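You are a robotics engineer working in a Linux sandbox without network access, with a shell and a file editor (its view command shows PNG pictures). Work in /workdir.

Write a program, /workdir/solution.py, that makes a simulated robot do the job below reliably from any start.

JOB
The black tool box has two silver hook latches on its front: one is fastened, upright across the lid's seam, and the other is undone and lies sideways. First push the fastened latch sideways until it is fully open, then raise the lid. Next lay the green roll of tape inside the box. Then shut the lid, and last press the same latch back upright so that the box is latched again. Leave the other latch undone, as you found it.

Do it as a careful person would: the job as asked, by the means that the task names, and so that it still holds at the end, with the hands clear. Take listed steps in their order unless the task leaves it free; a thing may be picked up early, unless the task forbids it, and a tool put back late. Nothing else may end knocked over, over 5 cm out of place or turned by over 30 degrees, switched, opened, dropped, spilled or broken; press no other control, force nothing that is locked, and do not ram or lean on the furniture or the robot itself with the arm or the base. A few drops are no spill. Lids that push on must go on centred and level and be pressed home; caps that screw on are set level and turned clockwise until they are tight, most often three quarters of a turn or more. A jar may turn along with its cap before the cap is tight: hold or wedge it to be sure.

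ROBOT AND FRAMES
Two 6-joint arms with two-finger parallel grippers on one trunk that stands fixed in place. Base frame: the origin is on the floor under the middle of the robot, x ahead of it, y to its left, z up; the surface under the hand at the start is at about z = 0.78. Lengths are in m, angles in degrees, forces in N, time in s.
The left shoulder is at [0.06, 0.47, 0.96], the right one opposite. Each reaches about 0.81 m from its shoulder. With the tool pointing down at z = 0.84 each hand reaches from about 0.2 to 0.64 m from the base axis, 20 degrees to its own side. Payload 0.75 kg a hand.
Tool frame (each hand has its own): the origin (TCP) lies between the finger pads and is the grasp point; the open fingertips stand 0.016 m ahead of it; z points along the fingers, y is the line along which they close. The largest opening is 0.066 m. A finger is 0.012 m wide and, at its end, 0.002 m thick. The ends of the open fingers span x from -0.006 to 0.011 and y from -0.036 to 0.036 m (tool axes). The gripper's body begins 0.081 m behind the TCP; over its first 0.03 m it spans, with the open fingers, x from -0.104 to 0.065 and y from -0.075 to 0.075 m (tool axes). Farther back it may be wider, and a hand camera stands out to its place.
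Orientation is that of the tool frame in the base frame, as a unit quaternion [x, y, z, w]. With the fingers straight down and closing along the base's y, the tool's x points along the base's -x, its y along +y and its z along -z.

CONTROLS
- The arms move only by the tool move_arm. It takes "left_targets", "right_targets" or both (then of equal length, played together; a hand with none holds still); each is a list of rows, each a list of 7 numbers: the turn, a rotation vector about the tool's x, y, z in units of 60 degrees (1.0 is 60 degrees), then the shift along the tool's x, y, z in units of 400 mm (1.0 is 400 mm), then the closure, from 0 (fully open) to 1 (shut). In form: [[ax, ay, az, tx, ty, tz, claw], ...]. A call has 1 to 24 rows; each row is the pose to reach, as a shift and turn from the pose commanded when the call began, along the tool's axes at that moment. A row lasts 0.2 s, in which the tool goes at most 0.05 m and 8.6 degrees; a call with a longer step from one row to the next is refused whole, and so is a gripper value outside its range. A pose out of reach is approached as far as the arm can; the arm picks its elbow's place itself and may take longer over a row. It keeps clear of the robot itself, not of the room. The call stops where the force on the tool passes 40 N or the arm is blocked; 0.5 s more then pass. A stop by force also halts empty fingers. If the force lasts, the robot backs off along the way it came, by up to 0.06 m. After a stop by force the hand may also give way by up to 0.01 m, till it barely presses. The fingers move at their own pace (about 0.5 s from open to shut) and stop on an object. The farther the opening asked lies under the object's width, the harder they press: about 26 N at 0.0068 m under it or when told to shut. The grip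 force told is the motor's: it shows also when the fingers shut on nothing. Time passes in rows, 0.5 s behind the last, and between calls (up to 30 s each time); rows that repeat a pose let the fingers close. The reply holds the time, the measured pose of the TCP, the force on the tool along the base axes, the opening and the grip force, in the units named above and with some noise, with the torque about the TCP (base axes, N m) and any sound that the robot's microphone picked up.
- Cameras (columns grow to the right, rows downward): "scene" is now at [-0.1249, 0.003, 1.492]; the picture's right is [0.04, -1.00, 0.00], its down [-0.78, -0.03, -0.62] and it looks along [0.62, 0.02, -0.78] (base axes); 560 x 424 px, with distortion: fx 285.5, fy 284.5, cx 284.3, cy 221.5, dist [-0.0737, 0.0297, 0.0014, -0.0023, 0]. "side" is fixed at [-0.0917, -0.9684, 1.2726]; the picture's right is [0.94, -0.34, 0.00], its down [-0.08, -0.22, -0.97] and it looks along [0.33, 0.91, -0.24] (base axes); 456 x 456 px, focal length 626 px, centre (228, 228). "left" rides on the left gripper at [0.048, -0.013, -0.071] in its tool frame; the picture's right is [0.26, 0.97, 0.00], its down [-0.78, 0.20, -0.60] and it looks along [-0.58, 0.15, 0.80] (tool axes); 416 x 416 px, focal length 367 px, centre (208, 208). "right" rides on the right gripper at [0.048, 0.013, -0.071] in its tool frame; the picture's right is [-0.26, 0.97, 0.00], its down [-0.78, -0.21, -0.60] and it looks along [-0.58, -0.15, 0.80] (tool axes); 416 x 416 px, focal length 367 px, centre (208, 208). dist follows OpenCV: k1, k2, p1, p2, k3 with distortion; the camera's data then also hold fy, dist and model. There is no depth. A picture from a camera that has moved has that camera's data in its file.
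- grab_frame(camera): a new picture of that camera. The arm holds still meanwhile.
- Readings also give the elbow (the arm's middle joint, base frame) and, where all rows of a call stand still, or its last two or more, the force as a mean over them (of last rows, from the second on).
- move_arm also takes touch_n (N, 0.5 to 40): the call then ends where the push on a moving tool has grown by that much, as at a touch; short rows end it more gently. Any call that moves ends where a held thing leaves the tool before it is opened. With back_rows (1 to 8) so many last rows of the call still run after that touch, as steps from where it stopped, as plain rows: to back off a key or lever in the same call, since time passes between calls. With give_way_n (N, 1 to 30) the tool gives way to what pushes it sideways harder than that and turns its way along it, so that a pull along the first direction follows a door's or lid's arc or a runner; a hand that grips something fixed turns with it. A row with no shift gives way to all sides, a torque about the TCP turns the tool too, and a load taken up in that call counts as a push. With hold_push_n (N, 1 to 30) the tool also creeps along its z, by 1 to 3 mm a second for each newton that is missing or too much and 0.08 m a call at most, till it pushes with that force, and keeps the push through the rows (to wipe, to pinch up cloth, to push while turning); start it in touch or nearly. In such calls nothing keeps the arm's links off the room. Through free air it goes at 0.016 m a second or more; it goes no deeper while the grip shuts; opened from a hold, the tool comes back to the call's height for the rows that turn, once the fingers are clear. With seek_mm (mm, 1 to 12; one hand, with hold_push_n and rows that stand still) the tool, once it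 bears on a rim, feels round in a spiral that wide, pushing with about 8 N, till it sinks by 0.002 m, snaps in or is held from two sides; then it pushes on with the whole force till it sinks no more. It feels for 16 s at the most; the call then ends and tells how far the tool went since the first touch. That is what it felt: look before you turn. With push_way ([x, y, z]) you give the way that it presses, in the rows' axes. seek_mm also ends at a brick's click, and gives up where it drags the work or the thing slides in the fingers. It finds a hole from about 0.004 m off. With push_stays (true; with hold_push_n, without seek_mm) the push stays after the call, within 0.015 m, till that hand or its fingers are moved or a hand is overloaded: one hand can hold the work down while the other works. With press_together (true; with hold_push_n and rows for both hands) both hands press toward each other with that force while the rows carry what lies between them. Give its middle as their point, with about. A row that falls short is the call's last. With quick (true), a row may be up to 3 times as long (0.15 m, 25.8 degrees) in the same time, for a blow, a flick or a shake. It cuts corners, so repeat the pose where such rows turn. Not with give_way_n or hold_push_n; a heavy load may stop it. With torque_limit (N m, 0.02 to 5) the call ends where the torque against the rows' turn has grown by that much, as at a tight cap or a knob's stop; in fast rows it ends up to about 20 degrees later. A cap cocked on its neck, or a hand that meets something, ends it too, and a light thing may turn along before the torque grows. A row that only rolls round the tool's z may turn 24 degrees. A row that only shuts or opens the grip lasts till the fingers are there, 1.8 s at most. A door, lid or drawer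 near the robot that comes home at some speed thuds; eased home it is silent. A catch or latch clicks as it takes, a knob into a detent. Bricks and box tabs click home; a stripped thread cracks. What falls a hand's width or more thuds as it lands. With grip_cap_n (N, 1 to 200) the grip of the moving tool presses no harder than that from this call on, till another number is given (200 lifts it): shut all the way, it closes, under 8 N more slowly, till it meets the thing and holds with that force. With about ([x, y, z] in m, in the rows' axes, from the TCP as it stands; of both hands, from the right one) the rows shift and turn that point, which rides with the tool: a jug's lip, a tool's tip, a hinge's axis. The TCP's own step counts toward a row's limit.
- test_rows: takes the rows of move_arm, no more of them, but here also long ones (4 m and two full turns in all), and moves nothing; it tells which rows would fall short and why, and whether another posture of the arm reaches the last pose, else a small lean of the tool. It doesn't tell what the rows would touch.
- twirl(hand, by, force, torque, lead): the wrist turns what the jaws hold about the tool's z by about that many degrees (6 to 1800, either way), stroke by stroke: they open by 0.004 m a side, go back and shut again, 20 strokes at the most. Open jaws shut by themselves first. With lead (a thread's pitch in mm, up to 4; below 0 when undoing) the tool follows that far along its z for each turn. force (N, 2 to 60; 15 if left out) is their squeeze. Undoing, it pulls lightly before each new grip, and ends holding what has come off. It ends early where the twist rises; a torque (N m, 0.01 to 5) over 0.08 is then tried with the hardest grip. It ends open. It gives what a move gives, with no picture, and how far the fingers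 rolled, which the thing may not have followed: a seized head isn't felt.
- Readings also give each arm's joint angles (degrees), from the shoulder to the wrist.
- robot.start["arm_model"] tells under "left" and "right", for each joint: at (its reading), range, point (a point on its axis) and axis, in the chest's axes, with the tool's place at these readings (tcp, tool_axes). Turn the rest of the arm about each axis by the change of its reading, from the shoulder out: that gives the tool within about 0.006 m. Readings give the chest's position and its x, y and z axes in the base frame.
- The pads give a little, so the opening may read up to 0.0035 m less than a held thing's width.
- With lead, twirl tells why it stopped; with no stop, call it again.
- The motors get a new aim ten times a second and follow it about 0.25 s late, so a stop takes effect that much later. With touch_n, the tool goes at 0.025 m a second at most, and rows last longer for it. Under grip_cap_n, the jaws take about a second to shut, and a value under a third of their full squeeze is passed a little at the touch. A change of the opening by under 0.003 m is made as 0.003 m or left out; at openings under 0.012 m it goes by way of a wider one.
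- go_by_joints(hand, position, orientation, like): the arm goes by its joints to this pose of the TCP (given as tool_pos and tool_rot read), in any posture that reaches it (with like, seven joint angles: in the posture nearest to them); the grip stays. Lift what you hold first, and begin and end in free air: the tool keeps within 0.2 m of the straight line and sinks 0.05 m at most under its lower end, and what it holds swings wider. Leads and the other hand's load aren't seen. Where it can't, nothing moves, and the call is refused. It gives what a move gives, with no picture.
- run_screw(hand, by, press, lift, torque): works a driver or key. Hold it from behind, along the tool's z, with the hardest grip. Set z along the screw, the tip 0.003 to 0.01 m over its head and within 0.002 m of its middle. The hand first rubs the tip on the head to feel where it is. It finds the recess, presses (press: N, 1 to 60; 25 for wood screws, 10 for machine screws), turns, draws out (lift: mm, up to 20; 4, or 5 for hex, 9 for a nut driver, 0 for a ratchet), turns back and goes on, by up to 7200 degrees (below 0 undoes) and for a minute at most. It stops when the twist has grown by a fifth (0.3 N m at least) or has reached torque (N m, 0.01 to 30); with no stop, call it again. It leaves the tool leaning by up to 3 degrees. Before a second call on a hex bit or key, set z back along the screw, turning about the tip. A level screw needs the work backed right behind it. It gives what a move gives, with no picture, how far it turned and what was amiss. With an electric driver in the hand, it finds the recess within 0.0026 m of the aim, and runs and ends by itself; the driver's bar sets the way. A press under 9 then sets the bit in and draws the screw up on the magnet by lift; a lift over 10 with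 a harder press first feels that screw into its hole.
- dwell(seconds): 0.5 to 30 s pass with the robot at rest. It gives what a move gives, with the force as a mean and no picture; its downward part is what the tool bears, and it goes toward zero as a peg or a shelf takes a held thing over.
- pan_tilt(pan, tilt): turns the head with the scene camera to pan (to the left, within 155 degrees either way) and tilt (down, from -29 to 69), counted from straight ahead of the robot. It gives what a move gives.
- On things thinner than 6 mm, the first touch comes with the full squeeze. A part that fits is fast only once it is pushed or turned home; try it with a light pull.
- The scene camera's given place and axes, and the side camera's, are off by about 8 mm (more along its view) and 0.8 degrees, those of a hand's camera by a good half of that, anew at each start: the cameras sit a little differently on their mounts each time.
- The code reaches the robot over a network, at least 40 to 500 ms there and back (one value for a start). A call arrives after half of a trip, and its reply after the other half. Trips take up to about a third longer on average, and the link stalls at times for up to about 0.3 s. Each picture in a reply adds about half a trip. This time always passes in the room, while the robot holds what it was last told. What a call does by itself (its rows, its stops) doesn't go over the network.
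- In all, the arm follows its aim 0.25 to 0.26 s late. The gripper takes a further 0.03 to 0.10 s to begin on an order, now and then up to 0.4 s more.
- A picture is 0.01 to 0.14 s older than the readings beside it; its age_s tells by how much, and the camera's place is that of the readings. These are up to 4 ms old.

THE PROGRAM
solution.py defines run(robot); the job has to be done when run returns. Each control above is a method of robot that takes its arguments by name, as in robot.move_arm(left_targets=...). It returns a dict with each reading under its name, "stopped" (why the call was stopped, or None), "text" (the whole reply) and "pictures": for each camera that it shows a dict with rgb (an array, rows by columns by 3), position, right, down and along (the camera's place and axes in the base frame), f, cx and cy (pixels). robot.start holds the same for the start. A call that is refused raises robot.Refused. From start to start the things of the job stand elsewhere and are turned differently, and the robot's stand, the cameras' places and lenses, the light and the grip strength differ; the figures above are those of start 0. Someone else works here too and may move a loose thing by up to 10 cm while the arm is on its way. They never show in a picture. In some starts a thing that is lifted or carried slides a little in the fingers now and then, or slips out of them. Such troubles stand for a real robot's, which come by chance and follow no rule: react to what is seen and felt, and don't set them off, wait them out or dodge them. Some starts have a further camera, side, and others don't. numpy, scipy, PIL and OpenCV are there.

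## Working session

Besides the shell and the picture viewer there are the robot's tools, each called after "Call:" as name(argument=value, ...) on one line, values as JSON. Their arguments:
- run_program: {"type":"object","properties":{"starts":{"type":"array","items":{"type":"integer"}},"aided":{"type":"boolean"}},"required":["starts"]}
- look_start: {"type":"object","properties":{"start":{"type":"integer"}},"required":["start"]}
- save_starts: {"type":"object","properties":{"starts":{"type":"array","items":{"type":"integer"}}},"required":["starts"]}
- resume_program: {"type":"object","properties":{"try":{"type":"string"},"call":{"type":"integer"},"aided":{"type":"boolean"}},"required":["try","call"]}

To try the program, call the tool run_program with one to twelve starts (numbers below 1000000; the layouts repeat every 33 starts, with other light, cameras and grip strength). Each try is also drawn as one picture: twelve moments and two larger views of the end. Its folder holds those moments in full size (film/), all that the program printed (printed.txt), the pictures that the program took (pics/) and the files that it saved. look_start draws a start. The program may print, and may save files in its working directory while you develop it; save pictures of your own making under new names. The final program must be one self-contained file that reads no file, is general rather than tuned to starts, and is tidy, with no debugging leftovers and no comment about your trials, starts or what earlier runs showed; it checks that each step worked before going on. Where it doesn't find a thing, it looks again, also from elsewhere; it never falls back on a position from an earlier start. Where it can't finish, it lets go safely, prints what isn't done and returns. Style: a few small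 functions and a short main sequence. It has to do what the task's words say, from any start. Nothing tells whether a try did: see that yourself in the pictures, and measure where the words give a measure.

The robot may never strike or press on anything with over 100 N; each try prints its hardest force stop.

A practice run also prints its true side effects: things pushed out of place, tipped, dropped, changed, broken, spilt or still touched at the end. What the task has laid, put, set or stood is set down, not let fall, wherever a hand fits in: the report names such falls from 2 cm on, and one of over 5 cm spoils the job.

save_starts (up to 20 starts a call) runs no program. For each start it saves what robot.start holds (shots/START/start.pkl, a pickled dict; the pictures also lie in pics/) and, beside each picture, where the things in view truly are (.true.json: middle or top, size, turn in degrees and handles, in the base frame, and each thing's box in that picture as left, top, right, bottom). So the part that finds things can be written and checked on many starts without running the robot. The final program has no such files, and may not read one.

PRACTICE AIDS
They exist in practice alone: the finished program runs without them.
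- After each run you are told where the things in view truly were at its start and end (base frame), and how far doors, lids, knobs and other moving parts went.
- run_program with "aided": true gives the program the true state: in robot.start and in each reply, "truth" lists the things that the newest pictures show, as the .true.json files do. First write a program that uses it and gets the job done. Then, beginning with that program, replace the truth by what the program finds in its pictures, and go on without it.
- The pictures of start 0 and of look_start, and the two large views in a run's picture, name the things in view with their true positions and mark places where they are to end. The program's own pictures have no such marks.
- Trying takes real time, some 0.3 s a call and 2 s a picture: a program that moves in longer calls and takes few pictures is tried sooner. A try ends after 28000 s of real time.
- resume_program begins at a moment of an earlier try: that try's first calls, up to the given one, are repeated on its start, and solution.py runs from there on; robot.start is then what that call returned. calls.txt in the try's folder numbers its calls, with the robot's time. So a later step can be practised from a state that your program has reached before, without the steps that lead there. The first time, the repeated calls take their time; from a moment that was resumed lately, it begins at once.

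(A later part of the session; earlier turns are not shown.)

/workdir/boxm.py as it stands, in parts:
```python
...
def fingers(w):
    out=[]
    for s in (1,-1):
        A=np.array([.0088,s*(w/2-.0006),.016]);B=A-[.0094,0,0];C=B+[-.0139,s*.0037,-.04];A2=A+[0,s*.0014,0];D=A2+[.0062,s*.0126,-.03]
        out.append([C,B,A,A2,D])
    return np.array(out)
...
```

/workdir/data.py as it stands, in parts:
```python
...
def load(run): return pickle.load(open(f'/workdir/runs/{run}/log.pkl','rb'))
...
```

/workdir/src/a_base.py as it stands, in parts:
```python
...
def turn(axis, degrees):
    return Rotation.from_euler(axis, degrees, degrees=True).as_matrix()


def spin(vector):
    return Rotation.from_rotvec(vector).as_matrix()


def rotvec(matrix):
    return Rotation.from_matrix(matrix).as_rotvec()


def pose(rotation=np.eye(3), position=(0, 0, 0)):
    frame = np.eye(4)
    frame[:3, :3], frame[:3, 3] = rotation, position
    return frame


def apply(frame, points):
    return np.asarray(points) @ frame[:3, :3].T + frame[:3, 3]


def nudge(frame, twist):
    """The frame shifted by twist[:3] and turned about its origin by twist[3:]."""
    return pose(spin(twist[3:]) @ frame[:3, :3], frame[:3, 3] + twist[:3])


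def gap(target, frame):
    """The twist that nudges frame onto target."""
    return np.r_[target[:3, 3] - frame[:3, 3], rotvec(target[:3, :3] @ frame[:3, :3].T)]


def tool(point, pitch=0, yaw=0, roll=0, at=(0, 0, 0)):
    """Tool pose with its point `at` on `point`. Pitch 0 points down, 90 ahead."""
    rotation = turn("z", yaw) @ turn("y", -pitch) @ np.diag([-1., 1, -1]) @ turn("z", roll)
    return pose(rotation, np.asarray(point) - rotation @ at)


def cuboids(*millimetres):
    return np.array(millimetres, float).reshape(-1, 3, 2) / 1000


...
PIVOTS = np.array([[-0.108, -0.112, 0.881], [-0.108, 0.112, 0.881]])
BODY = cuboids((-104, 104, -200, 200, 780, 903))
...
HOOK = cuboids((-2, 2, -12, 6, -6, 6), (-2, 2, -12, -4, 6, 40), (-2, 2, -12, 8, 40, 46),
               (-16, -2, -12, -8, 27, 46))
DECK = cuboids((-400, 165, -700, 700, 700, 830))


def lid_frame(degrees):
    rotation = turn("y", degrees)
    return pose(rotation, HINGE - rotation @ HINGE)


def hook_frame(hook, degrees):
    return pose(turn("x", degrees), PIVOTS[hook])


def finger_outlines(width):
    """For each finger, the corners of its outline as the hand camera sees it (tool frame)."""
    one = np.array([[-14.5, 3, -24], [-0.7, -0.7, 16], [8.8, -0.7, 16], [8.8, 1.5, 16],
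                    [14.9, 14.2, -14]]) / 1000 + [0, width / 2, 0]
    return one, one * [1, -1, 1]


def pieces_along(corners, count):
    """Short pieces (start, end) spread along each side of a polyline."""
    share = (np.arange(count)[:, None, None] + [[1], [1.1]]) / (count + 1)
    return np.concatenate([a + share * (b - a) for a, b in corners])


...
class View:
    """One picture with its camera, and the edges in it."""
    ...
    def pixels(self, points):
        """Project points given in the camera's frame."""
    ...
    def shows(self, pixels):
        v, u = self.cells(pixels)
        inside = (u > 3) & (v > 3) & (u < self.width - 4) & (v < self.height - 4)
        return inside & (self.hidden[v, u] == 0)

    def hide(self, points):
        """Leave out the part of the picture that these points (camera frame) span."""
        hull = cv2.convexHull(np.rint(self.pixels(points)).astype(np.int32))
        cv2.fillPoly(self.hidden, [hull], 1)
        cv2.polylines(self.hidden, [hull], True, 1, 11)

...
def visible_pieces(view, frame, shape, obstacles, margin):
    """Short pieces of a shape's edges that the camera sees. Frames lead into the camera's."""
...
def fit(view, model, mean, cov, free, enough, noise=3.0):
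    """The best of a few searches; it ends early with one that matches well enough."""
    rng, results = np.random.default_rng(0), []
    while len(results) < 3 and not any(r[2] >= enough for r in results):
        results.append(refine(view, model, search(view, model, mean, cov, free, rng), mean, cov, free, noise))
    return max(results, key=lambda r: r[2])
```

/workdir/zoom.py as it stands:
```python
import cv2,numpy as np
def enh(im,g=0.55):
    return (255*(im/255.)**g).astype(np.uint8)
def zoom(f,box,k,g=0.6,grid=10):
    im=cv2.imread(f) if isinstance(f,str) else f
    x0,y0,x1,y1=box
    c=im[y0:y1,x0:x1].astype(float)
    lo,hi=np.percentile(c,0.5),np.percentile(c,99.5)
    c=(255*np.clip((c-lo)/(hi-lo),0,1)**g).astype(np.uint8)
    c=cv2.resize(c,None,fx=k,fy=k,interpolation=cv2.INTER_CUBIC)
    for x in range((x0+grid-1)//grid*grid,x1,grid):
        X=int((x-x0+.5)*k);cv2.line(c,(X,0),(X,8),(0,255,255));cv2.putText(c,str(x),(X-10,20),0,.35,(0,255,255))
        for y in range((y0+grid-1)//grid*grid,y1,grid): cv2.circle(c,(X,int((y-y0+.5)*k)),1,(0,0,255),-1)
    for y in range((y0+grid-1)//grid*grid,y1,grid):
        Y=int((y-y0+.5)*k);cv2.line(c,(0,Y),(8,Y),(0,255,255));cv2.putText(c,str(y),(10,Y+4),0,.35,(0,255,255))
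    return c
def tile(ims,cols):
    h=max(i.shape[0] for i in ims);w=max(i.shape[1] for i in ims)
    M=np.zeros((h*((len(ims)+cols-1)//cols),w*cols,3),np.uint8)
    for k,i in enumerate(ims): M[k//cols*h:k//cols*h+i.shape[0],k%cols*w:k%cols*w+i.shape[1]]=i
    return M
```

```bash
cd /workdir && cat > src/b_robot.py <<'EOF'


# ---------------------------------------------------------------- arms

class Failed(Exception):
    """A step that could not be done."""


class Hand:
    """One arm. Its moves are given as true poses: they allow for the joints' errors and friction."""
    JOINTS = [0, 1, 3, 4, 5, 6]
    # How far a joint's command has to lead it to turn it down, and up.
    LEAD = np.radians([[-0.1, -1.3, -0.55, -0.05, -0.4, -0.15], [0.15, 0.4, 0.15, 0.35, 0.1, 0.2]])

    def __init__(self, robot, side):
        self.robot, self.side = robot, side
        model = robot.start["arm_model"][side]
        chest = pose(np.transpose(robot.start["chest axes"]), robot.start["chest position"])
        self.axes = np.array(model["axis"])[self.JOINTS] @ chest[:3, :3].T
        self.points = apply(chest, model["point"])[self.JOINTS]
        self.rest = chest @ pose(spin(rotvec(np.transpose(model["tool_axes"]))), model["tcp"])
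        self.rest_joints = np.radians(model["at"])[self.JOINTS]
        self.limits = np.radians(model["range"])[self.JOINTS].T
        s = 1 if side == "left" else -1
        self.nominal_mount = pose(spin(rotvec([[0.2561 * s, -0.7757, -0.5768], [0.9666, 0.2053 * s, 0.153 * s],
                                               [0, -0.5968, 0.8024]])), [0.048, -0.0128 * s, -0.0703])
        self.mount, self.errors, self.closure = self.nominal_mount, np.zeros(6), 0.0
        self.read(robot.start)
        self.aim = self.reading

    def read(self, reply):
        self.reading = pose(Rotation.from_quat(reply[self.side + "_tool_rot"]).as_matrix(),
                            reply[self.side + "_tool_pos"])
        self.joints = self.solve(self.reading, np.radians(reply[self.side + "_joint angles"])[self.JOINTS])
        self.width = reply[self.side + "_grip_width"]
        self.force = np.array(reply[self.side + "_wrist_force"])

    def chain(self, joints):
        """The tool's pose at these joint angles, and the twist that each joint gives it."""
        frame, lines = np.eye(4), []
        for axis, point, rotation in zip(self.axes, self.points,
                                         spin(self.axes * (joints - self.rest_joints)[:, None])):
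            lines.append((frame[:3, :3] @ axis, apply(frame, point)))
            frame = frame @ pose(rotation, point - rotation @ point)
        frame = frame @ self.rest
        axes, points = np.swapaxes(lines, 0, 1)
        return frame, np.c_[np.cross(axes, frame[:3, 3] - points), axes].T

    def solve(self, target, joints):
        """Joint angles near the given ones that bring the tool as close to target as it gets."""
        weights = np.array([1, 1, 1, 0.2, 0.2, 0.2])
        for _ in range(60):
            frame, twists = self.chain(joints)
            rows = twists * weights[:, None]
            step = np.linalg.solve(rows.T @ rows + 1e-5 * np.eye(6), rows.T @ (gap(target, frame) * weights))
            joints = np.clip(joints + step / max(1, norm(step) / 0.3), *self.limits)
            if norm(step) < 1e-5:
                break
        return joints

    @property
    def frame(self):
        return self.chain(self.joints + self.errors)[0]

    def set_opening(self, width):
        self.closure = float(np.clip(1 - width / 0.066, 0, 1))
        self.play([self.aim] * 3)

    def play(self, aims, **options):
        """Command these poses, one a row. Tells whether the arm went through without a stop."""
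        for first in range(0, len(aims), 24):
            steps = [inv(self.aim) @ aim for aim in aims[first:first + 24]]
            rows = [[*np.degrees(rotvec(s[:3, :3])) / 60, *s[:3, 3] / 0.4, self.closure] for s in steps]
            reply = self.robot.move_arm(**{self.side + "_targets": np.array(rows).tolist()}, **options)
            self.read(reply)
            if reply["stopped"]:
                self.anchor()
                return False
            self.aim = self.aim @ steps[-1]
        return True

    def anchor(self):
        """Command the pose that the arm is in, so that the command is known."""
        target = self.reading
        self.read(self.robot.go_by_joints(
            hand=self.side, position=target[:3, 3].tolist(),
            orientation=Rotation.from_matrix(target[:3, :3]).as_quat().tolist(),
            like=np.insert(np.degrees(self.joints), 2, 0).tolist()))
        self.aim = target

    def follow(self, *targets, pace=0.03, **options):
        """Go through the targets in straight lines, by at most `pace` a row."""
        joints, aims = self.joints, [self.aim]
        lead = self.solve(self.aim, joints) - joints
        for target in subdivide([self.frame, *targets], pace)[1:]:
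            wanted = self.solve(target, joints + self.errors) - self.errors
            change = (wanted - joints) / np.radians(0.08)
            lead = np.where(change > 1, np.maximum(lead, self.LEAD[1]),
                            np.where(change < -1, np.minimum(lead, self.LEAD[0]), lead))
            joints = np.where(np.abs(change) > 1, wanted, joints)
            aims.append(self.chain(np.clip(wanted + lead, *self.limits))[0])
        return self.play(subdivide(aims, 0.045)[1:] + aims[-1:], **options)

    def settle(self, target, within=0.0015, rounds=4, pace=0.02):
        """Go to target and work off what the arm falls short."""
        for _ in range(rounds):
            if not self.follow(target, pace=pace):
                return False
            if norm(gap(target, self.frame)[:3]) < within:
                break
        return True


def subdivide(frames, pace):
    """The same path in steps of at most `pace` metres, and of a turn in keeping with that."""
    path = frames[:1]
    for start, end in zip(frames, frames[1:]):
        twist = gap(end, start)
        count = int(max(norm(twist[:3]) / pace, norm(twist[3:]) / min(5 * pace, 0.14))) + 1
        path += [nudge(start, twist * k / count) for k in range(1, count + 1)]
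    return path


# ---------------------------------------------------------------- what is known

class World:
    """A Gaussian estimate of the box, its moving parts and the errors of the cameras and joints."""
    BOX, LID, HOOKS = [0, 1, 2], 3, [4, 5]
    ERRORS = {"scene": [*range(6, 12)], "left": [*range(12, 18)], "right": [*range(18, 24)]}

    def __init__(self, robot):
        self.robot = robot
        self.hands = {side: Hand(robot, side) for side in ("left", "right")}
        self.state = np.r_[0.37, 0.14, 0, 0, 0, np.pi / 2, np.zeros(18)]
        self.cov = np.diag(np.r_[0.06, 0.08, 0.2, [0.002] * 3, 0.004, 0.004, 0.008, [0.012] * 3, [0.023] * 12] ** 2)

    def box(self, state=None):
        x, y, yaw = (self.state if state is None else state)[self.BOX]
        return pose(turn("z", np.degrees(yaw)), [x, y, 0])

    def angle(self, part):
        return np.degrees(self.state[part])

    def expect(self, part, degrees, spread):
        """Forget a part's angle, and take it to be about this."""
        self.cov[part], self.cov[:, part] = 0, 0
        self.state[part], self.cov[part, part] = np.radians(degrees), np.radians(spread) ** 2

    def loosen(self, indices, spread):
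        self.cov[indices, indices] += np.square(spread)

    def snap(self, camera):
        """A new picture, which knows where its camera truly is in a given state."""
        view, errors = View(self.robot.grab_frame(camera=camera)["pictures"][camera]), self.ERRORS[camera]
        view.free = self.BOX + [self.LID] + self.HOOKS + errors
        if camera == "scene":
            view.camera = lambda state: view.frame @ nudge(np.eye(4), state[errors])
            return view
        hand = self.hands[camera]
        joints = hand.solve(view.frame @ inv(hand.nominal_mount), hand.joints)
        view.camera = lambda state: hand.chain(joints + state[errors])[0] @ hand.mount
        for outline in finger_outlines(hand.width):
            base = outline[[0, -1]] + (outline[[0, -1]] - outline[[1, -2]]) * 0.8
            view.hide(apply(inv(hand.mount), np.r_[outline, base]))
        self.loosen(errors, 0.006)
        return view

    def model(self, view):
        def parts(state):
            eye = inv(view.camera(state))
            box, angles = eye @ self.box(state), np.degrees(state)
            return [(box, BODY), (box @ lid_frame(angles[self.LID]), LID),
                    *[(box @ hook_frame(k, angles[self.HOOKS[k]]), HOOK) for k in (0, 1)], (eye, DECK)]

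        def projection(state, margin):
            solids = parts(state)
            pieces = [visible_pieces(view, frame, shape, solids, margin) for frame, shape in solids[:-1]]
            return lambda state: view.pixels(np.concatenate(
                [apply(frame, p) for (frame, _), p in zip(parts(state), pieces)]))
        return projection

    def learn(self, view, enough=0.7):
        """Fit the box to a picture. Tells how well it matched; a poor match is not taken up."""
        state, cov, match = fit(view, self.model(view), self.state, self.cov, view.free, enough + 0.1)
        if match >= enough - 0.15:
            self.state, self.cov = state, cov
            for side, hand in self.hands.items():
                hand.errors = state[self.ERRORS[side]]
        return match

    def look(self, camera):
        return self.learn(self.snap(camera))


def calibrate(hand, picture):
    """Find how the hand's camera sits on its mount from the outlines of the fingers."""
    view = View(picture)
    pieces = np.concatenate([pieces_along([(o[0], o[1]), (o[3], o[4])], 18) for o in finger_outlines(hand.width)]
                            + [pieces_along([(o[1], o[2])], 8) for o in finger_outlines(hand.width)])

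    def mount(state):
        return hand.nominal_mount @ nudge(np.eye(4), state)

    def project(state):
        return view.pixels(apply(inv(mount(state)), pieces))
    cov = np.diag(np.r_[0.0025, 0.0025, 0.0055, [0.008] * 3] ** 2)
    state, _, match = fit(view, lambda *_: project, np.zeros(6), cov, [*range(6)], 0.9, noise=1.5)
    return match, mount(state)
EOF
cat > src/z_dev.py <<'EOF'


# ---------------------------------------------------------------- dev harness
import pickle, time
np.set_printoptions(precision=1, suppress=True, linewidth=200)
TRUTH = {}
LOG = []
class Spy:
    def __init__(s, robot):
        s.r = robot; s.start = robot.start; s.Refused = robot.Refused; s.n = 0; s.note(robot.start); s.last=robot.start
    def note(s, r):
        for t in r.get('truth') or []: TRUTH[t['name']] = t
    def __getattr__(s, name):
        def call(**kw):
            r = getattr(s.r, name)(**kw); s.note(r); s.n += 1
            if name != 'grab_frame' and 'time' in r: s.last = r
            odd = [l for l in r['text'].split('\n') if not l.startswith(('time', 'left_', 'right_', 'chest', 'head', 'left joints', 'right joints'))]
            if odd and name not in ('grab_frame',): print('   !!', s.n, name, odd)
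            return r
        return call
def tru():
    g = lambda n: TRUTH.get(n, {})
    return 'T hook %s lid %s box %s %s' % (g('right tool box hook').get('now'), g('tool box lid').get('now'), g('tool box').get('centre'), g('tool box').get('yaw'))
def draw(world, view, name, k=2):
    uv = world.model(view)(world.state, 0)(world.state)[:, 0]
    im = cv2.resize((255 * (view.rgb[..., ::-1] / 255.) ** .6).astype(np.uint8), None, fx=k, fy=k, interpolation=cv2.INTER_CUBIC)
    for (u, v), ok in zip(uv, view.shows(uv)):
        if ok: cv2.circle(im, (int((u + .5) * k), int((v + .5) * k)), 1, (0, 255, 0), -1)
    cv2.imwrite(name, im)
_snap, _learn = World.snap, World.learn
def snap(s, camera):
    cov = s.cov.copy(); v = _snap(s, camera); v.n = s.robot.n; v.name = camera
    h = s.hands.get(camera)
    LOG.append(dict(n=v.n, camera=camera, state=s.state.copy(), cov=cov, truth=dict(TRUTH), picture=v.picture,
                    hands={k: dict(joints=h.joints, mount=h.mount, width=h.width) for k, h in s.hands.items()}))
    return v
def learn(s, view, *a, **k):
    before = {k: h.frame for k, h in s.hands.items()}; b0 = s.box(); t = time.time()
    m = _learn(s, view, *a, **k)
    d = gap(inv(s.box()) @ s.hands[view.name].frame, inv(b0) @ before[view.name])[:3] * 1000 if view.name in before else ''
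    print('  look', view.n, view.name, 'match %.2f' % m, 'shift', d, 'lid/hooks', np.degrees(s.state[3:6]), 'box', s.state[:3] * [1000, 1000, 57.3], tru(), '%.1fs' % (time.time() - t))
    draw(s, view, 'fit_%03d.jpg' % view.n); LOG[-1]['after'] = s.state.copy()
    return m
World.snap, World.learn = snap, learn
_vi = View.__init__
def vi(s, picture): _vi(s, picture); s.picture = picture
View.__init__ = vi
_run = run
def run(robot):
    try: _run(Spy(robot))
    finally: pickle.dump(dict(start={k: v for k, v in robot.start.items() if k != 'pictures'}, log=LOG), open('log.pkl', 'wb'))
EOF
cat > x1.py <<'EOF'

TIP = np.array([-0.0007, 0, 0.016])
def run(robot):
    world = World(robot); left, right = world.hands['left'], world.hands['right']
    for h in (left, right):
        m, h.mount = calibrate(h, robot.start['pictures'][h.side]); print('cal', m); h.anchor()
    right.follow(tool([0.25, -0.33, 1.08])); left.follow(tool([0.25, 0.36, 1.12]))
    robot.pan_tilt(pan=5, tilt=52)
    world.look('scene')
    def at(off, a, b, pitch=50, yaw=-15):
        return world.box() @ tool(PIVOTS[0] + [0.004 - off / 1000, a / 1000, b / 1000], pitch, yaw, at=TIP)
    def where():
        p = (apply(inv(world.box()) @ left.frame, TIP) - PIVOTS[0]) * 1000
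        return 'tip off/a/b %s lag %s F %s %s' % (np.array([4 - p[0], p[1], p[2]]), gap(left.aim, left.reading)[:3] * 1000, left.force, tru())
    left.follow(tool([0.15, 0.2, 1.1], 20), at(160, 30, 110, 20, 0)); world.look('left')
    left.settle(at(90, 10, 55, 40, -10)); world.look('left')
    left.set_opening(0)
    left.settle(at(40, 10, 45)); world.look('left'); print(where())
    left.settle(at(20, 8, 44)); world.look('left'); print(where())
    left.settle(at(10, 6, 44)); world.look('left'); print(where())
    for th in range(0, 111, 10):
        a, b = (turn('x', th) @ [0, -4, 40])[1:]
        left.follow(at(10, a, b), pace=0.005); print(th, a, b, where())
        if th % 30 == 0:
            world.expect(4, TRUTH['right tool box hook']['now'], 3); world.look('left'); print(where())
    left.settle(at(50, -35, 10)); left.set_opening(0.066); world.expect(4, TRUTH['right tool box hook']['now'], 3); world.look('left')
    left.settle(at(70, 0, 40)); world.look('left')
    def lip(lid, under, pitch, out=0.008):
        return world.box() @ tool(apply(lid_frame(lid), [-0.104 - out, 0, 0.909 - under]), pitch, -15, at=TIP)
    left.settle(lip(0, 0.0, 70, 0.06)); world.look('left')
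    left.set_opening(0)
    left.settle(lip(0, 0.008, 80, 0.03)); world.look('left')
    left.settle(lip(0, 0.008, 80, 0.004)); world.look('left')
    for lid in (0, 2, 4, 8, 15, 25, 20, 15, 25, 35, 45):
        left.follow(lip(lid, 0, 80, 0.004), pace=0.01); print(lid, gap(left.aim, left.reading)[:3] * 1000, left.force, tru())
        if lid in (8, 25, 45): world.expect(3, TRUTH['tool box lid']['now'], 1); world.look('left')
    world.look('scene')
EOF
cat > mk.sh <<'EOF'
#!/bin/sh
cat src/a_base.py src/b_robot.py "$@" src/z_dev.py > solution.py
EOF
chmod +x mk.sh; ./mk.sh x1.py
```

```text
(no output)
```

Call:
run_program(starts=[0], aided=true)

```text
start 0: the program ran to its end; ended at 108 s after 82 calls; force stops 0; side effects: none; picture: runs/006_start0/film.png
truly, at the start (base frame, m): right tool box hook middle [0.279, 0.032, 0.905], turned to 0.0 degrees (shut 0.0, open 90.0); tool box lid middle [0.388, 0.15, 0.947], turned to -0.0 degrees (shut 0.0, open 105.0); insulating tape middle [0.409, -0.116, 0.789], turned -10.0 degrees; left tool box hook middle [0.279, 0.238, 0.875], turned to 90.0 degrees (shut 0.0, open 90.0); tool box middle [0.39, 0.15, 0.841], turned -90.0 degrees; spare heating element middle [0.578, 0.109, 0.793], turned 60.0 degrees; steel parts dish middle [0.57, 0.28, 0.801], turned -90.0 degrees; stick of solder middle [0.59, 0.17, 0.782], turned -84.0 degrees; soldering iron rest middle [0.569, -0.03, 0.8], turned -90.0 degrees
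truly, at the end (base frame, m): right tool box hook middle [0.284, -0.007, 0.905], turned to 0.0 degrees (shut 0.0, open 90.0); tool box lid middle [0.391, 0.114, 0.947], turned to -0.0 degrees (shut 0.0, open 105.0); insulating tape middle [0.409, -0.117, 0.789], turned -10.0 degrees; left tool box hook middle [0.28, 0.199, 0.875], turned to 90.0 degrees (shut 0.0, open 90.0); tool box middle [0.393, 0.114, 0.841], turned -89.0 degrees; spare heating element middle [0.578, 0.109, 0.793], turned 60.0 degrees; new pointed soldering bit middle [0.586, 0.05, 0.783], turned -90.0 degrees; stick of solder middle [0.59, 0.17, 0.782], turned -84.0 degrees; soldering iron rest middle [0.574, -0.031, 0.8], turned -89.0 degrees; tin of nuts middle [0.535, 0.4, 0.8], turned -90.0 degrees
truly, parts that move: right tool box hook turns from 0 (shut) to 90 (open) degrees: 0 at the start, 0 to 0 on the way, 0 at the end; tool box lid turns from 0 (shut) to 105 (open) degrees: -0 at the start, -0 to 0.3 on the way, -0 at the end; left tool box hook turns from 0 (shut) to 90 (open) degrees: 90 at the start, 90 to 90 on the way, 90 at the end
t [-4.   5.5  1.1] lid/hooks [ 0.2  3.8 90. ] box [392.6 150.    0.5] T hook 0.0 lid -0.0 box [0.381, 0.114, 0.841] -87.0 1.6s
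  look 52 left match 0.63 shift [ 1.7  2.4 -0.7] lid/hooks [ 0.2  4.  90. ] box [392.4 150.3   0.5] T hook 0.0 lid -0.0 box [0.381, 0.114, 0.841] -87.0 1.8s
  look 57 left match 0.66 shift [-8.3  1.5 -8.6] lid/hooks [ 0.2  3.9 90. ] box [397.7 145.8  -0.1] T hook 0.0 lid -0.0 box [0.381, 0.114, 0.841] -87.0 1.9s
  look 61 left match 0.49 shift [0. 0. 0.] lid/hooks [ 0.2  3.9 90. ] box [397.7 145.8  -0.1] T hook 0.0 lid -0.0 box [0.381, 0.114, 0.841] -87.0 1.7s
  look 66 left match 0.57 shift [4.5 7.3 1. ] lid/hooks [ 0.2  3.8 90. ] box [398.1 145.3  -0.2] T hook 0.0 lid -0.0 box [0.384, 0.114, 0.841] -87.0 1.6s
0 [-2.4 -9.4 20.1] [ -0.8   2.7 -16.9] T hook 0.0 lid 0.3 box [0.384, 0.114, 0.841] -87.0
2 [-2.1 -7.6 25.7] [  0.2  -1.8 -22.2] T hook 0.0 lid 0.3 box [0.384, 0.112, 0.845] -86.0
4 [ 1.2  0.2 23.1] [  0.9 -14.6 -20.7] T hook 0.0 lid 0.3 box [0.385, 0.114, 0.849] -87.0
8 [ 1.3 -2.6 18.1] [-0.7  1.7 -9.3] T hook 0.0 lid -0.0 box [0.393, 0.114, 0.841] -89.0
  look 71 left match 0.77 shift [-0.7  4.2 -1.8] lid/hooks [-0.8  3.8 90. ] box [398.2 146.   -0.2] T hook 0.0 lid -0.0 box [0.393, 0.114, 0.841] -89.0 1.5s
15 [ 0.8 -1.6 16. ] [ -1.8  -1.3 -10.2] T hook 0.0 lid -0.0 box [0.393, 0.114, 0.841] -89.0
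25 [ 1.2  1.3 13.6] [ -1.7  -2.3 -10.2] T hook 0.0 lid -0.0 box [0.393, 0.114, 0.841] -89.0
  look 74 left match 0.91 shift [ 0.2 -2.   7.7] lid/hooks [-0.8  3.8 90. ] box [399.5 143.6  -0.3] T hook 0.0 lid -0.0 box [0.393, 0.114, 0.841] -89.0 0.5s
20 [-0.1  0.2  1.1] [ 2.2 -1.3  6.5] T hook 0.0 lid -0.0 box [0.393, 0.114, 0.841] -89.0
15 [-0.3 -0.1  0.6] [ 2.7 -1.9  6.6] T hook 0.0 lid -0.0 box [0.393, 0.114, 0.841] -89.0
25 [ 0.4 -1.  14.8] [ -1.8   0.  -10.5] T hook 0.0 lid -0.0 box [0.393, 0.114, 0.841] -89.0
  look 78 left match 0.62 shift [-5.5 -7.4  0.2] lid/hooks [-1.2  3.8 90. ] box [399.6 143.3  -0.3] T hook 0.0 lid -0.0 box [0.393, 0.114, 0.841] -89.0 1.5s
35 [ 1.1  0.9 17.9] [-0.9 -1.4 -7. ] T hook 0.0 lid -0.0 box [0.393, 0.114, 0.841] -89.0
45 [-0.5  0.7 18. ] [-2.  -0.8 -9.1] T hook 0.0 lid -0.0 box [0.393, 0.114, 0.841] -89.0
  look 81 left match 0.00 shift [0. 0. 0.] lid/hooks [-0.   3.8 90. ] box [399.6 143.3  -0.3] T hook 0.0 lid -0.0 box [0.393, 0.114, 0.841] -89.0 0.2s
  look 82 scene match 0.65 shift  lid/hooks [-0.   3.8 90. ] box [399.3 143.1  -0.3] T hook 0.0 lid -0.0 box [0.393, 0.114, 0.841] -89.0 1.5s
```

```bash
cd /workdir && head -40 runs/006_start0/printed.txt; ls runs/006_start0 runs/006_start0/pics; cat > sheet.py <<'EOF'
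import sys,glob,cv2
from zoom import tile
run=sys.argv[1];fs=sorted(glob.glob(f'runs/{run}/fit_*.jpg'))
ns=[int(a) for a in sys.argv[3:]]
if ns: fs=[f for f in fs if int(f[-7:-4]) in ns]
cols=int(sys.argv[2]);ims=[]
for f in fs:
    im=cv2.imread(f);k=1600/cols/im.shape[1];im=cv2.resize(im,None,fx=k,fy=k,interpolation=cv2.INTER_AREA);cv2.putText(im,f[-7:-4],(5,20),0,.7,(0,0,255),2);ims.append(im)
cv2.imwrite('v/a.png',tile(ims,cols))
EOF
python3 sheet.py 006_start0 3 $(ls runs/006_start0/fit* | head -9 | sed 's/.*fit_0*//;s/.jpg//')
```

```text
cal 1.0
cal 1.0
  look 6 scene match 0.90 shift  lid/hooks [-0.  0. 90.] box [376.4 150.9   1.5] T hook 0.0 lid -0.0 box [0.39, 0.15, 0.841] -90.0 0.5s
  look 8 left match 0.89 shift [-24.6 -15.5   1.7] lid/hooks [ 0.  0. 90.] box [388.5 153.5   0.9] T hook 0.0 lid -0.0 box [0.39, 0.15, 0.841] -90.0 0.7s
  look 13 left match 0.96 shift [-2.7  4.  -1.1] lid/hooks [ 0.  0. 90.] box [392.8 150.8   0.5] T hook 0.0 lid -0.0 box [0.39, 0.15, 0.841] -90.0 0.7s
  look 19 left match 0.81 shift [-0.8  1.7 -0.8] lid/hooks [ 0.1  0.  90. ] box [393.7 150.4   0.4] T hook 0.0 lid -0.0 box [0.39, 0.15, 0.841] -90.0 1.3s
tip off/a/b [41.4 11.5 44.6] lag [ 0.4 -3.4 18.5] F [-1.5 -2.5 -8.1] T hook 0.0 lid -0.0 box [0.39, 0.15, 0.841] -90.0
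  look 22 left match 0.80 shift [-0.2  0.7  0. ] lid/hooks [ 0.1  0.  90. ] box [393.8 150.5   0.3] T hook 0.0 lid -0.0 box [0.39, 0.15, 0.841] -90.0 1.9s
tip off/a/b [19.5  8.  43.4] lag [ 1.9 -4.1 16.8] F [ 0.3  3.7 -5.5] T hook 0.0 lid -0.0 box [0.39, 0.15, 0.841] -90.0
  look 27 left match 0.81 shift [-1.4  0.5  0.6] lid/hooks [ 0.2  0.  90. ] box [393.8 150.7   0.3] T hook 0.0 lid -0.0 box [0.39, 0.15, 0.841] -90.0 1.3s
tip off/a/b [11.8  5.7 42.9] lag [-2.  -2.3 16.8] F [  2.2 -15.5  -4. ] T hook 0.0 lid -0.0 box [0.39, 0.15, 0.841] -90.0
0 -4.0 40.0 tip off/a/b [ 9.4 -2.4 37.7] lag [-1.5 -6.6  4.4] F [-4.4 18.5  4.6] T hook 0.0 lid -0.0 box [0.389, 0.144, 0.841] -89.0
  look 29 left match 0.79 shift [ 3.   6.1 -1.2] lid/hooks [ 0.2  0.8 90. ] box [394.  150.5   0.3] T hook 0.0 lid -0.0 box [0.389, 0.144, 0.841] -89.0 1.8s
tip off/a/b [ 6.4  3.9 36.5] lag [-1.5 -6.6  4.4] F [-4.4 18.5  4.6] T hook 0.0 lid -0.0 box [0.389, 0.144, 0.841] -89.0
10 -10.885158118726046 38.697717409820605 tip off/a/b [ 8.4 -8.8 35.6] lag [-4.1 -7.7  5. ] F [-1.4 19.4  2.8] T hook 0.0 lid -0.0 box [0.386, 0.133, 0.841] -88.0
20 -17.43957621617038 36.219624258133656 tip off/a/b [  9.8 -16.5  34. ] lag [-4.7 -8.6  3.5] F [-2.9 17.3  7.9] T hook 0.0 lid -0.0 box [0.384, 0.127, 0.841] -88.0
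30 -23.464101615137753 32.64101615137755 tip off/a/b [  9.9 -24.8  34. ] lag [-4.2 -5.8  1.2] F [-1.8 18.9  6.9] T hook 0.0 lid -0.0 box [0.383, 0.12, 0.841] -87.0
  look 33 left match 0.45 shift [0. 0. 0.] lid/hooks [ 0.2  0.  90. ] box [394.  150.5   0.3] T hook 0.0 lid -0.0 box [0.383, 0.12, 0.841] -87.0 1.7s
tip off/a/b [  9.9 -24.8  34. ] lag [-4.2 -5.8  1.2] F [-1.8 18.9  6.9] T hook 0.0 lid -0.0 box [0.383, 0.12, 0.841] -87.0
40 -28.77568215993749 28.070627286012968 tip off/a/b [ 10.2 -29.   33.6] lag [-4.5 -5.1 -5.2] F [-2.  19.3 10.5] T hook 0.0 lid -0.0 box [0.382, 0.116, 0.841] -87.0
50 -33.212928163505275 22.64732661498566 tip off/a/b [ 11.3 -33.2  11.7] lag [ 2.  -3.6  6.6] F [-3.  11.2  2.5] T hook 0.0 lid -0.0 box [0.381, 0.114, 0.841] -87.0
60 -36.64101615137754 16.535898384862254 tip off/a/b [ 10.2 -36.8  15.6] lag [ 2.1 -3.4  7.6] F [-2.8 13.3  1.7] T hook 0.0 lid -0.0 box [0.381, 0.114, 0.841] -87.0
  look 37 left match 0.44 shift [0. 0. 0.] lid/hooks [ 0.2  0.  90. ] box [394.  150.5   0.3] T hook 0.0 lid -0.0 box [0.381, 0.114, 0.841] -87.0 1.9s
tip off/a/b [ 10.2 -36.8  15.6] lag [ 2.1 -3.4  7.6] F [-2.8 13.3  1.7] T hook 0.0 lid -0.0 box [0.381, 0.114, 0.841] -87.0
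70 -38.95578540473901 9.922035249883118 tip off/a/b [ 10.7 -39.7   5.1] lag [ 0.1 -4.8  5.8] F [-2.4 12.5  3.2] T hook 0.0 lid -0.0 box [0.381, 0.114, 0.841] -87.0
80 -40.08690283115604 3.006696094628385 tip off/a/b [ 11.1 -40.4  -2.2] lag [ 1.7 -0.7  1.8] F [-0.8 -2.5  6.2] T hook 0.0 lid -0.0 box [0.381, 0.114, 0.841] -87.0
90 -40.0 -3.999999999999991 tip off/a/b [ 10.5 -39.2 -11. ] lag [ 1.6 -0.7  3.4] F [-1.   1.2  3.8] T hook 0.0 lid -0.0 box [0.381, 0.114, 0.841] -87.0
  look 41 left match 0.55 shift [12.3 16.2 -2.1] lid/hooks [ 0.2  6.5 90. ] box [394.5 149.8   0.3] T hook 0.0 lid -0.0 box [0.381, 0.114, 0.841] -87.0 1.8s
tip off/a/b [ -1.9 -22.3 -13.2] lag [ 1.6 -0.7  3.4] F [-1.   1.2  3.8] T hook 0.0 lid -0.0 box [0.381, 0.114, 0.841] -87.0
100 -38.697717409820605 -10.885158118726045 tip off/a/b [ 10.5 -38.5 -17.6] lag [-0.7 -4.8  6.5] F [-2.  12.7  4.3] T hook 0.0 lid -0.0 box [0.381, 0.114, 0.841] -87.0
110 -36.21962425813367 -17.43957621617038 tip off/a/b [ 10.3 -37.2 -19.5] lag [-1.  -2.7 13.7] F [  1.2 -10.6  -0.9] T hook 0.0 lid -0.0 box [0.381, 0.114, 0.841] -87.0
  look 47 left match 0.65 shift [-4.   5.5  1.1] lid/hooks [ 0.2  3.8 90. ] box [392.6 150.    0.5] T hook 0.0 lid -0.0 box [0.381, 0.114, 0.841] -87.0 1.6s
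  look 52 left match 0.63 shift [ 1.7  2.4 -0.7] lid/hooks [ 0.2  4.  90. ] box [392.4 150.3   0.5] T hook 0.0 lid -0.0 box [0.381, 0.114, 0.841] -87.0 1.8s
  look 57 left match 0.66 shift [-8.3  1.5 -8.6] lid/hooks [ 0.2  3.9 90. ] box [397.7 145.8  -0.1] T hook 0.0 lid -0.0 box [0.381, 0.114, 0.841] -87.0 1.9s
  look 61 left match 0.49 shift [0. 0. 0.] lid/hooks [ 0.2  3.9 90. ] box [397.7 145.8  -0.1] T hook 0.0 lid -0.0 box [0.381, 0.114, 0.841] -87.0 1.7s
  look 66 left match 0.57 shift [4.5 7.3 1. ] lid/hooks [ 0.2  3.8 90. ] box [398.1 145.3  -0.2] T hook 0.0 lid -0.0 box [0.384, 0.114, 0.841] -87.0 1.6s
0 [-2.4 -9.4 20.1] [ -0.8   2.7 -16.9] T hook 0.0 lid 0.3 box [0.384, 0.114, 0.841] -87.0
2 [-2.1 -7.6 25.7] [  0.2  -1.8 -22.2] T hook 0.0 lid 0.3 box [0.384, 0.112, 0.845] -86.0
4 [ 1.2  0.2 23.1] [  0.9 -14.6 -20.7] T hook 0.0 lid 0.3 box [0.385, 0.114, 0.849] -87.0
8 [ 1.3 -2.6 18.1] [-0.7  1.7 -9.3] T hook 0.0 lid -0.0 box [0.393, 0.114, 0.841] -89.0
runs/006_start0:
calls.txt
film
film.png
fit_006.jpg
fit_008.jpg
fit_013.jpg
fit_019.jpg
fit_022.jpg
fit_027.jpg
fit_029.jpg
fit_033.jpg
fit_037.jpg
fit_041.jpg
fit_047.jpg
fit_052.jpg
fit_057.jpg
fit_061.jpg
fit_066.jpg
fit_071.jpg
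fit_074.jpg
fit_078.jpg
fit_081.jpg
fit_082.jpg
log.pkl
pics
printed.txt
solution.py

runs/006_start0/pics:
000_left.json
000_left.png
000_right.json
000_right.png
000_scene.json
000_scene.png
000_side.json
000_side.png
007_scene.json
007_scene.png
009_left.json
009_left.png
015_left.json
015_left.png
022_left.json
022_left.png
026_left.json
026_left.png
032_left.json
032_left.png
034_left.json
034_left.png
039_left.json
039_left.png
044_left.json
044_left.png
049_left.json
049_left.png
056_left.json
056_left.png
062_left.json
062_left.png
068_left.json
068_left.png
073_left.json
073_left.png
079_left.json
079_left.png
085_left.json
085_left.png
089_left.json
089_left.png
094_left.json
094_left.png
097_left.json
097_left.png
098_scene.json
098_scene.png
```

View /workdir/v/a.png

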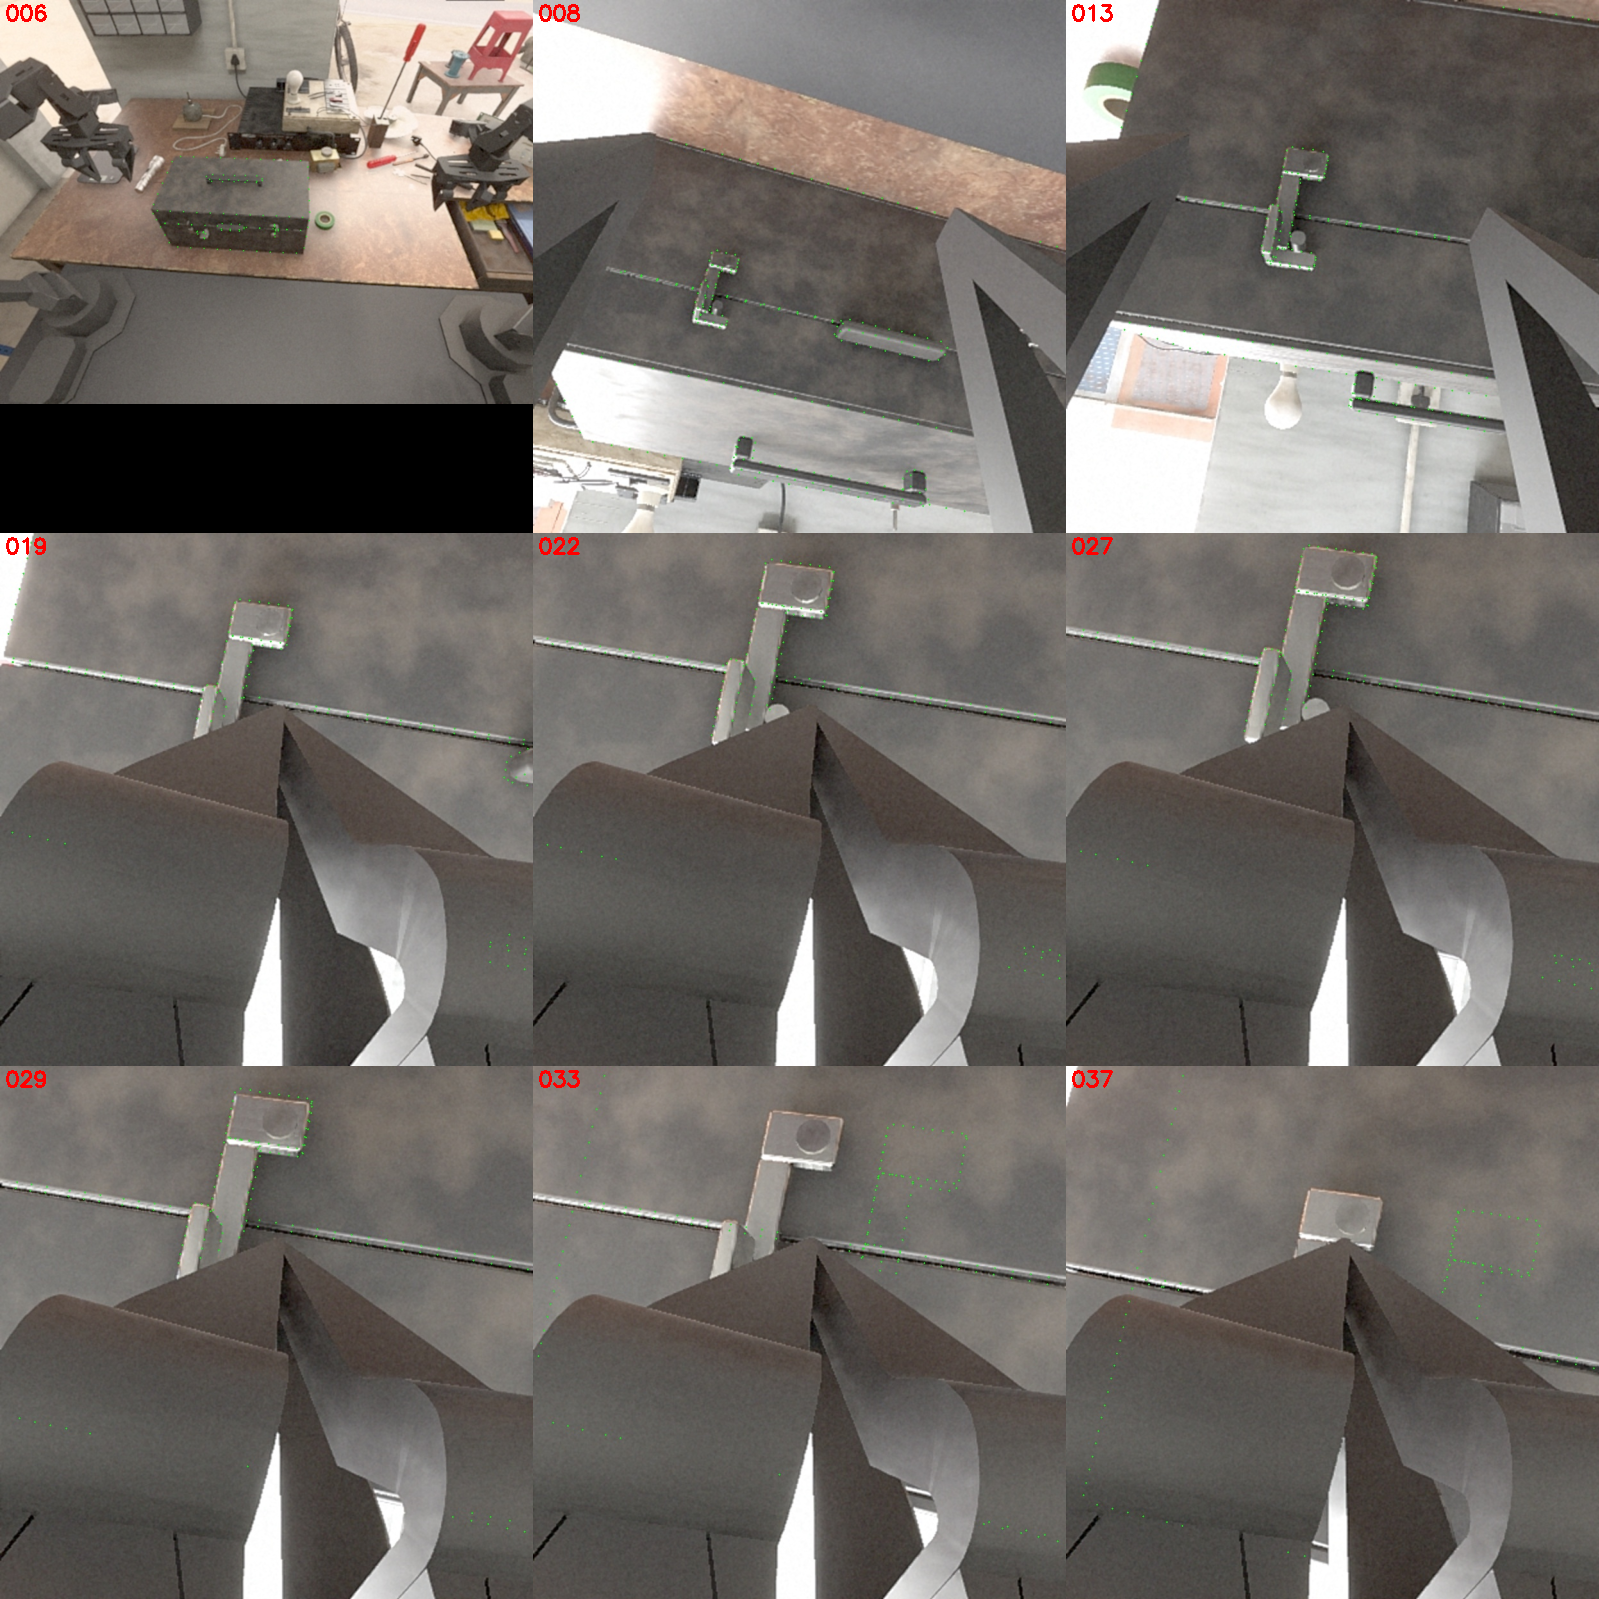

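```bash
cd /workdir && cat > t_mask.py <<'EOF'
exec(open('src/a_base.py').read())
import pickle
from zoom import tile
D=pickle.load(open('runs/006_start0/log.pkl','rb'))
ims=[]
for e in D['log']:
    if e['n'] not in (13,22,47,66): continue
    v=View(e['picture']);h=e['hands']['left']
    for s,o in zip((1,-1),finger_outlines(h['width'])):
        v.hide(apply(inv(h['mount']),o))
        base=(np.array([[15,0,-25],[15,32,-22],[15,45,-35],[-15,0,-24],[-25,0,-60],[-25,45,-60],[15,14,-14]])/1000+[0,h['width']/2,0])*[1,s,1]
        v.hide(apply(inv(h['mount']),base))
    im=(255*(v.rgb[...,::-1]/255.)**.6).astype(np.uint8).copy()
    cv2.drawContours(im,cv2.findContours(v.hidden,cv2.RETR_LIST,cv2.CHAIN_APPROX_NONE)[0],-1,(0,255,0),1);ims.append(im)
cv2.imwrite('v/a.png',tile(ims,4))
EOF
python3 t_mask.py
```

```text
(no output)
```

View /workdir/v/a.png

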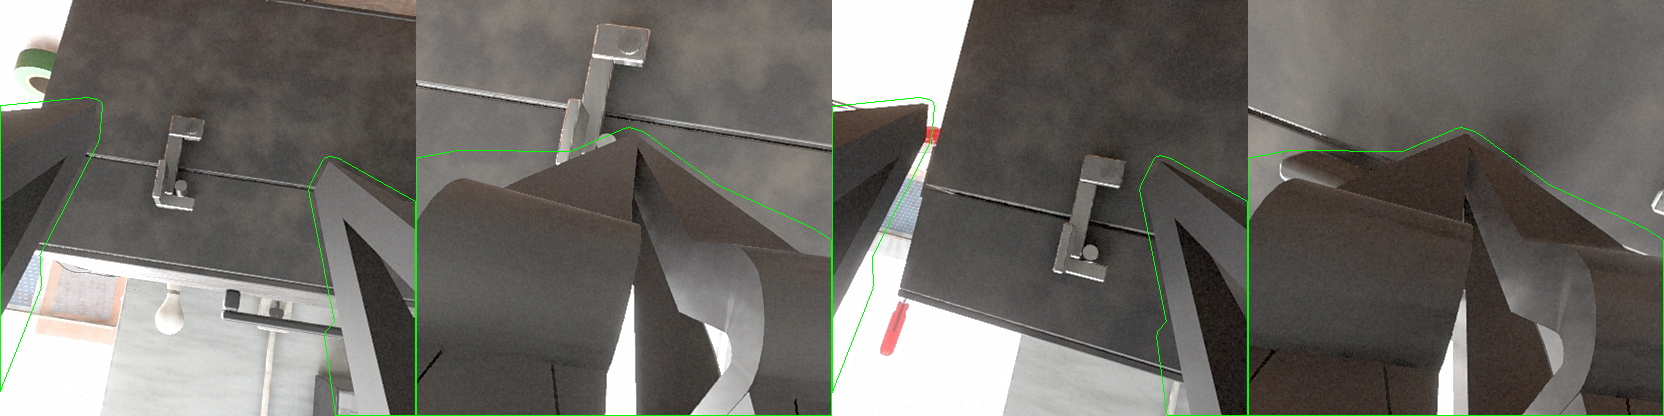

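```bash
cd /workdir && python3 - <<'EOF'
s=open('src/b_robot.py').read()
s=s.replace('''        for outline in finger_outlines(hand.width):
            base = outline[[0, -1]] + (outline[[0, -1]] - outline[[1, -2]]) * 0.8
            view.hide(apply(inv(hand.mount), np.r_[outline, base]))
''','''        for outline in (*fingers(FINGER, hand.width), *fingers(KNUCKLE, hand.width)):
            view.hide(apply(inv(hand.mount), outline))
''').replace('finger_outlines(hand.width)','fingers(FINGER, hand.width)')
open('src/b_robot.py','w').write(s)
s=open('src/a_base.py').read()
i=s.index('def finger_outlines');j=s.index('def pieces_along')
s=s[:i]+'''def fingers(points, width):
    """Points of a finger, placed on both fingers at this opening."""
    one = points + [0, width / 2, 0]
    return one, one * [1, -1, 1]


'''+s[j:]
s=s.replace('''DECK = cuboids((-400, 165, -700, 700, 700, 830))
''','''# The robot's own deck (base frame), and the corners of a finger and of its root (tool frame).
DECK = cuboids((-400, 165, -700, 700, 700, 830))
FINGER = np.array([[-14.5, 3, -24], [-0.7, -0.7, 16], [8.8, -0.7, 16], [8.8, 1.5, 16], [14.9, 14.2, -14]]) / 1000
KNUCKLE = np.array([[15, 0, -25], [15, 32, -23], [15, 45, -35], [-15, 0, -24], [-25, 0, -60], [-25, 45, -60],
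                    [15, 14, -14]]) / 1000
''')
open('src/a_base.py','w').write(s)
EOF
cat > x1.py <<'EOF'

def run(robot):
    world = World(robot); left, right = world.hands['left'], world.hands['right']
    for h in (left, right):
        m, h.mount = calibrate(h, robot.start['pictures'][h.side]); print('cal', m); h.anchor()
    right.follow(tool([0.25, -0.33, 1.08])); left.follow(tool([0.25, 0.36, 1.12]))
    robot.pan_tilt(pan=5, tilt=52)
    world.look('scene')
    TIP = np.array([-0.0007, 0.0325, 0.016])
    def at(off, a, b, pitch=45, yaw=-10, roll=0):
        return world.box() @ tool(PIVOTS[0] + [0.004 - off / 1000, a / 1000, b / 1000], pitch, yaw, roll, at=TIP)
    def where():
        p = (apply(inv(world.box()) @ left.frame, TIP) - PIVOTS[0]) * 1000
        return 'tip off/a/b %s lag %s F %s %s' % (np.array([4 - p[0], p[1], p[2]]), gap(left.aim, left.reading)[:3] * 1000, left.force, tru())
    def look():
        world.loosen([0, 1, 2], [.002, .003, .01]); world.expect(4, TRUTH['right tool box hook']['now'], 3); world.look('left'); print('      ', where())
    left.follow(tool([0.15, 0.2, 1.1], 20), at(160, 60, 110, 20, 0)); world.look('left')
    left.settle(at(70, 20, 50)); world.look('left')
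    left.settle(at(30, 10, 43)); world.look('left'); print(where())
    left.settle(at(14, 4, 42)); world.look('left'); print(where())
    for th in range(-10, 111, 10):
        a, b = (turn('x', th) @ [0, -8, 41 - th / 20])[1:]
        left.follow(at(np.interp(th, [15, 45], [14, 9]), a, b + th / 20), pace=0.005); print(th, round(a), round(b), where())
        if th % 30 == 0: look()
    left.settle(at(50, -35, 10)); look()
    TIP[1] *= -1
    left.settle(at(40, -38, -28, 60, 5)); look()
    left.settle(at(9, -38, -33, 60, 5)); look()
    for th in range(100, -21, -10):
        a, b = (turn('x', th) @ [0, -12, 38])[1:]
        left.follow(at(9, a, b - 8 * np.sin(np.radians(th)), 60, 5), pace=0.005); print(th, round(a), round(b), where())
        if th % 30 == 0: look()
    left.settle(at(50, -25, 40, 60, 5)); look()
EOF
./mk.sh x1.py
```

```text
(no output)
```

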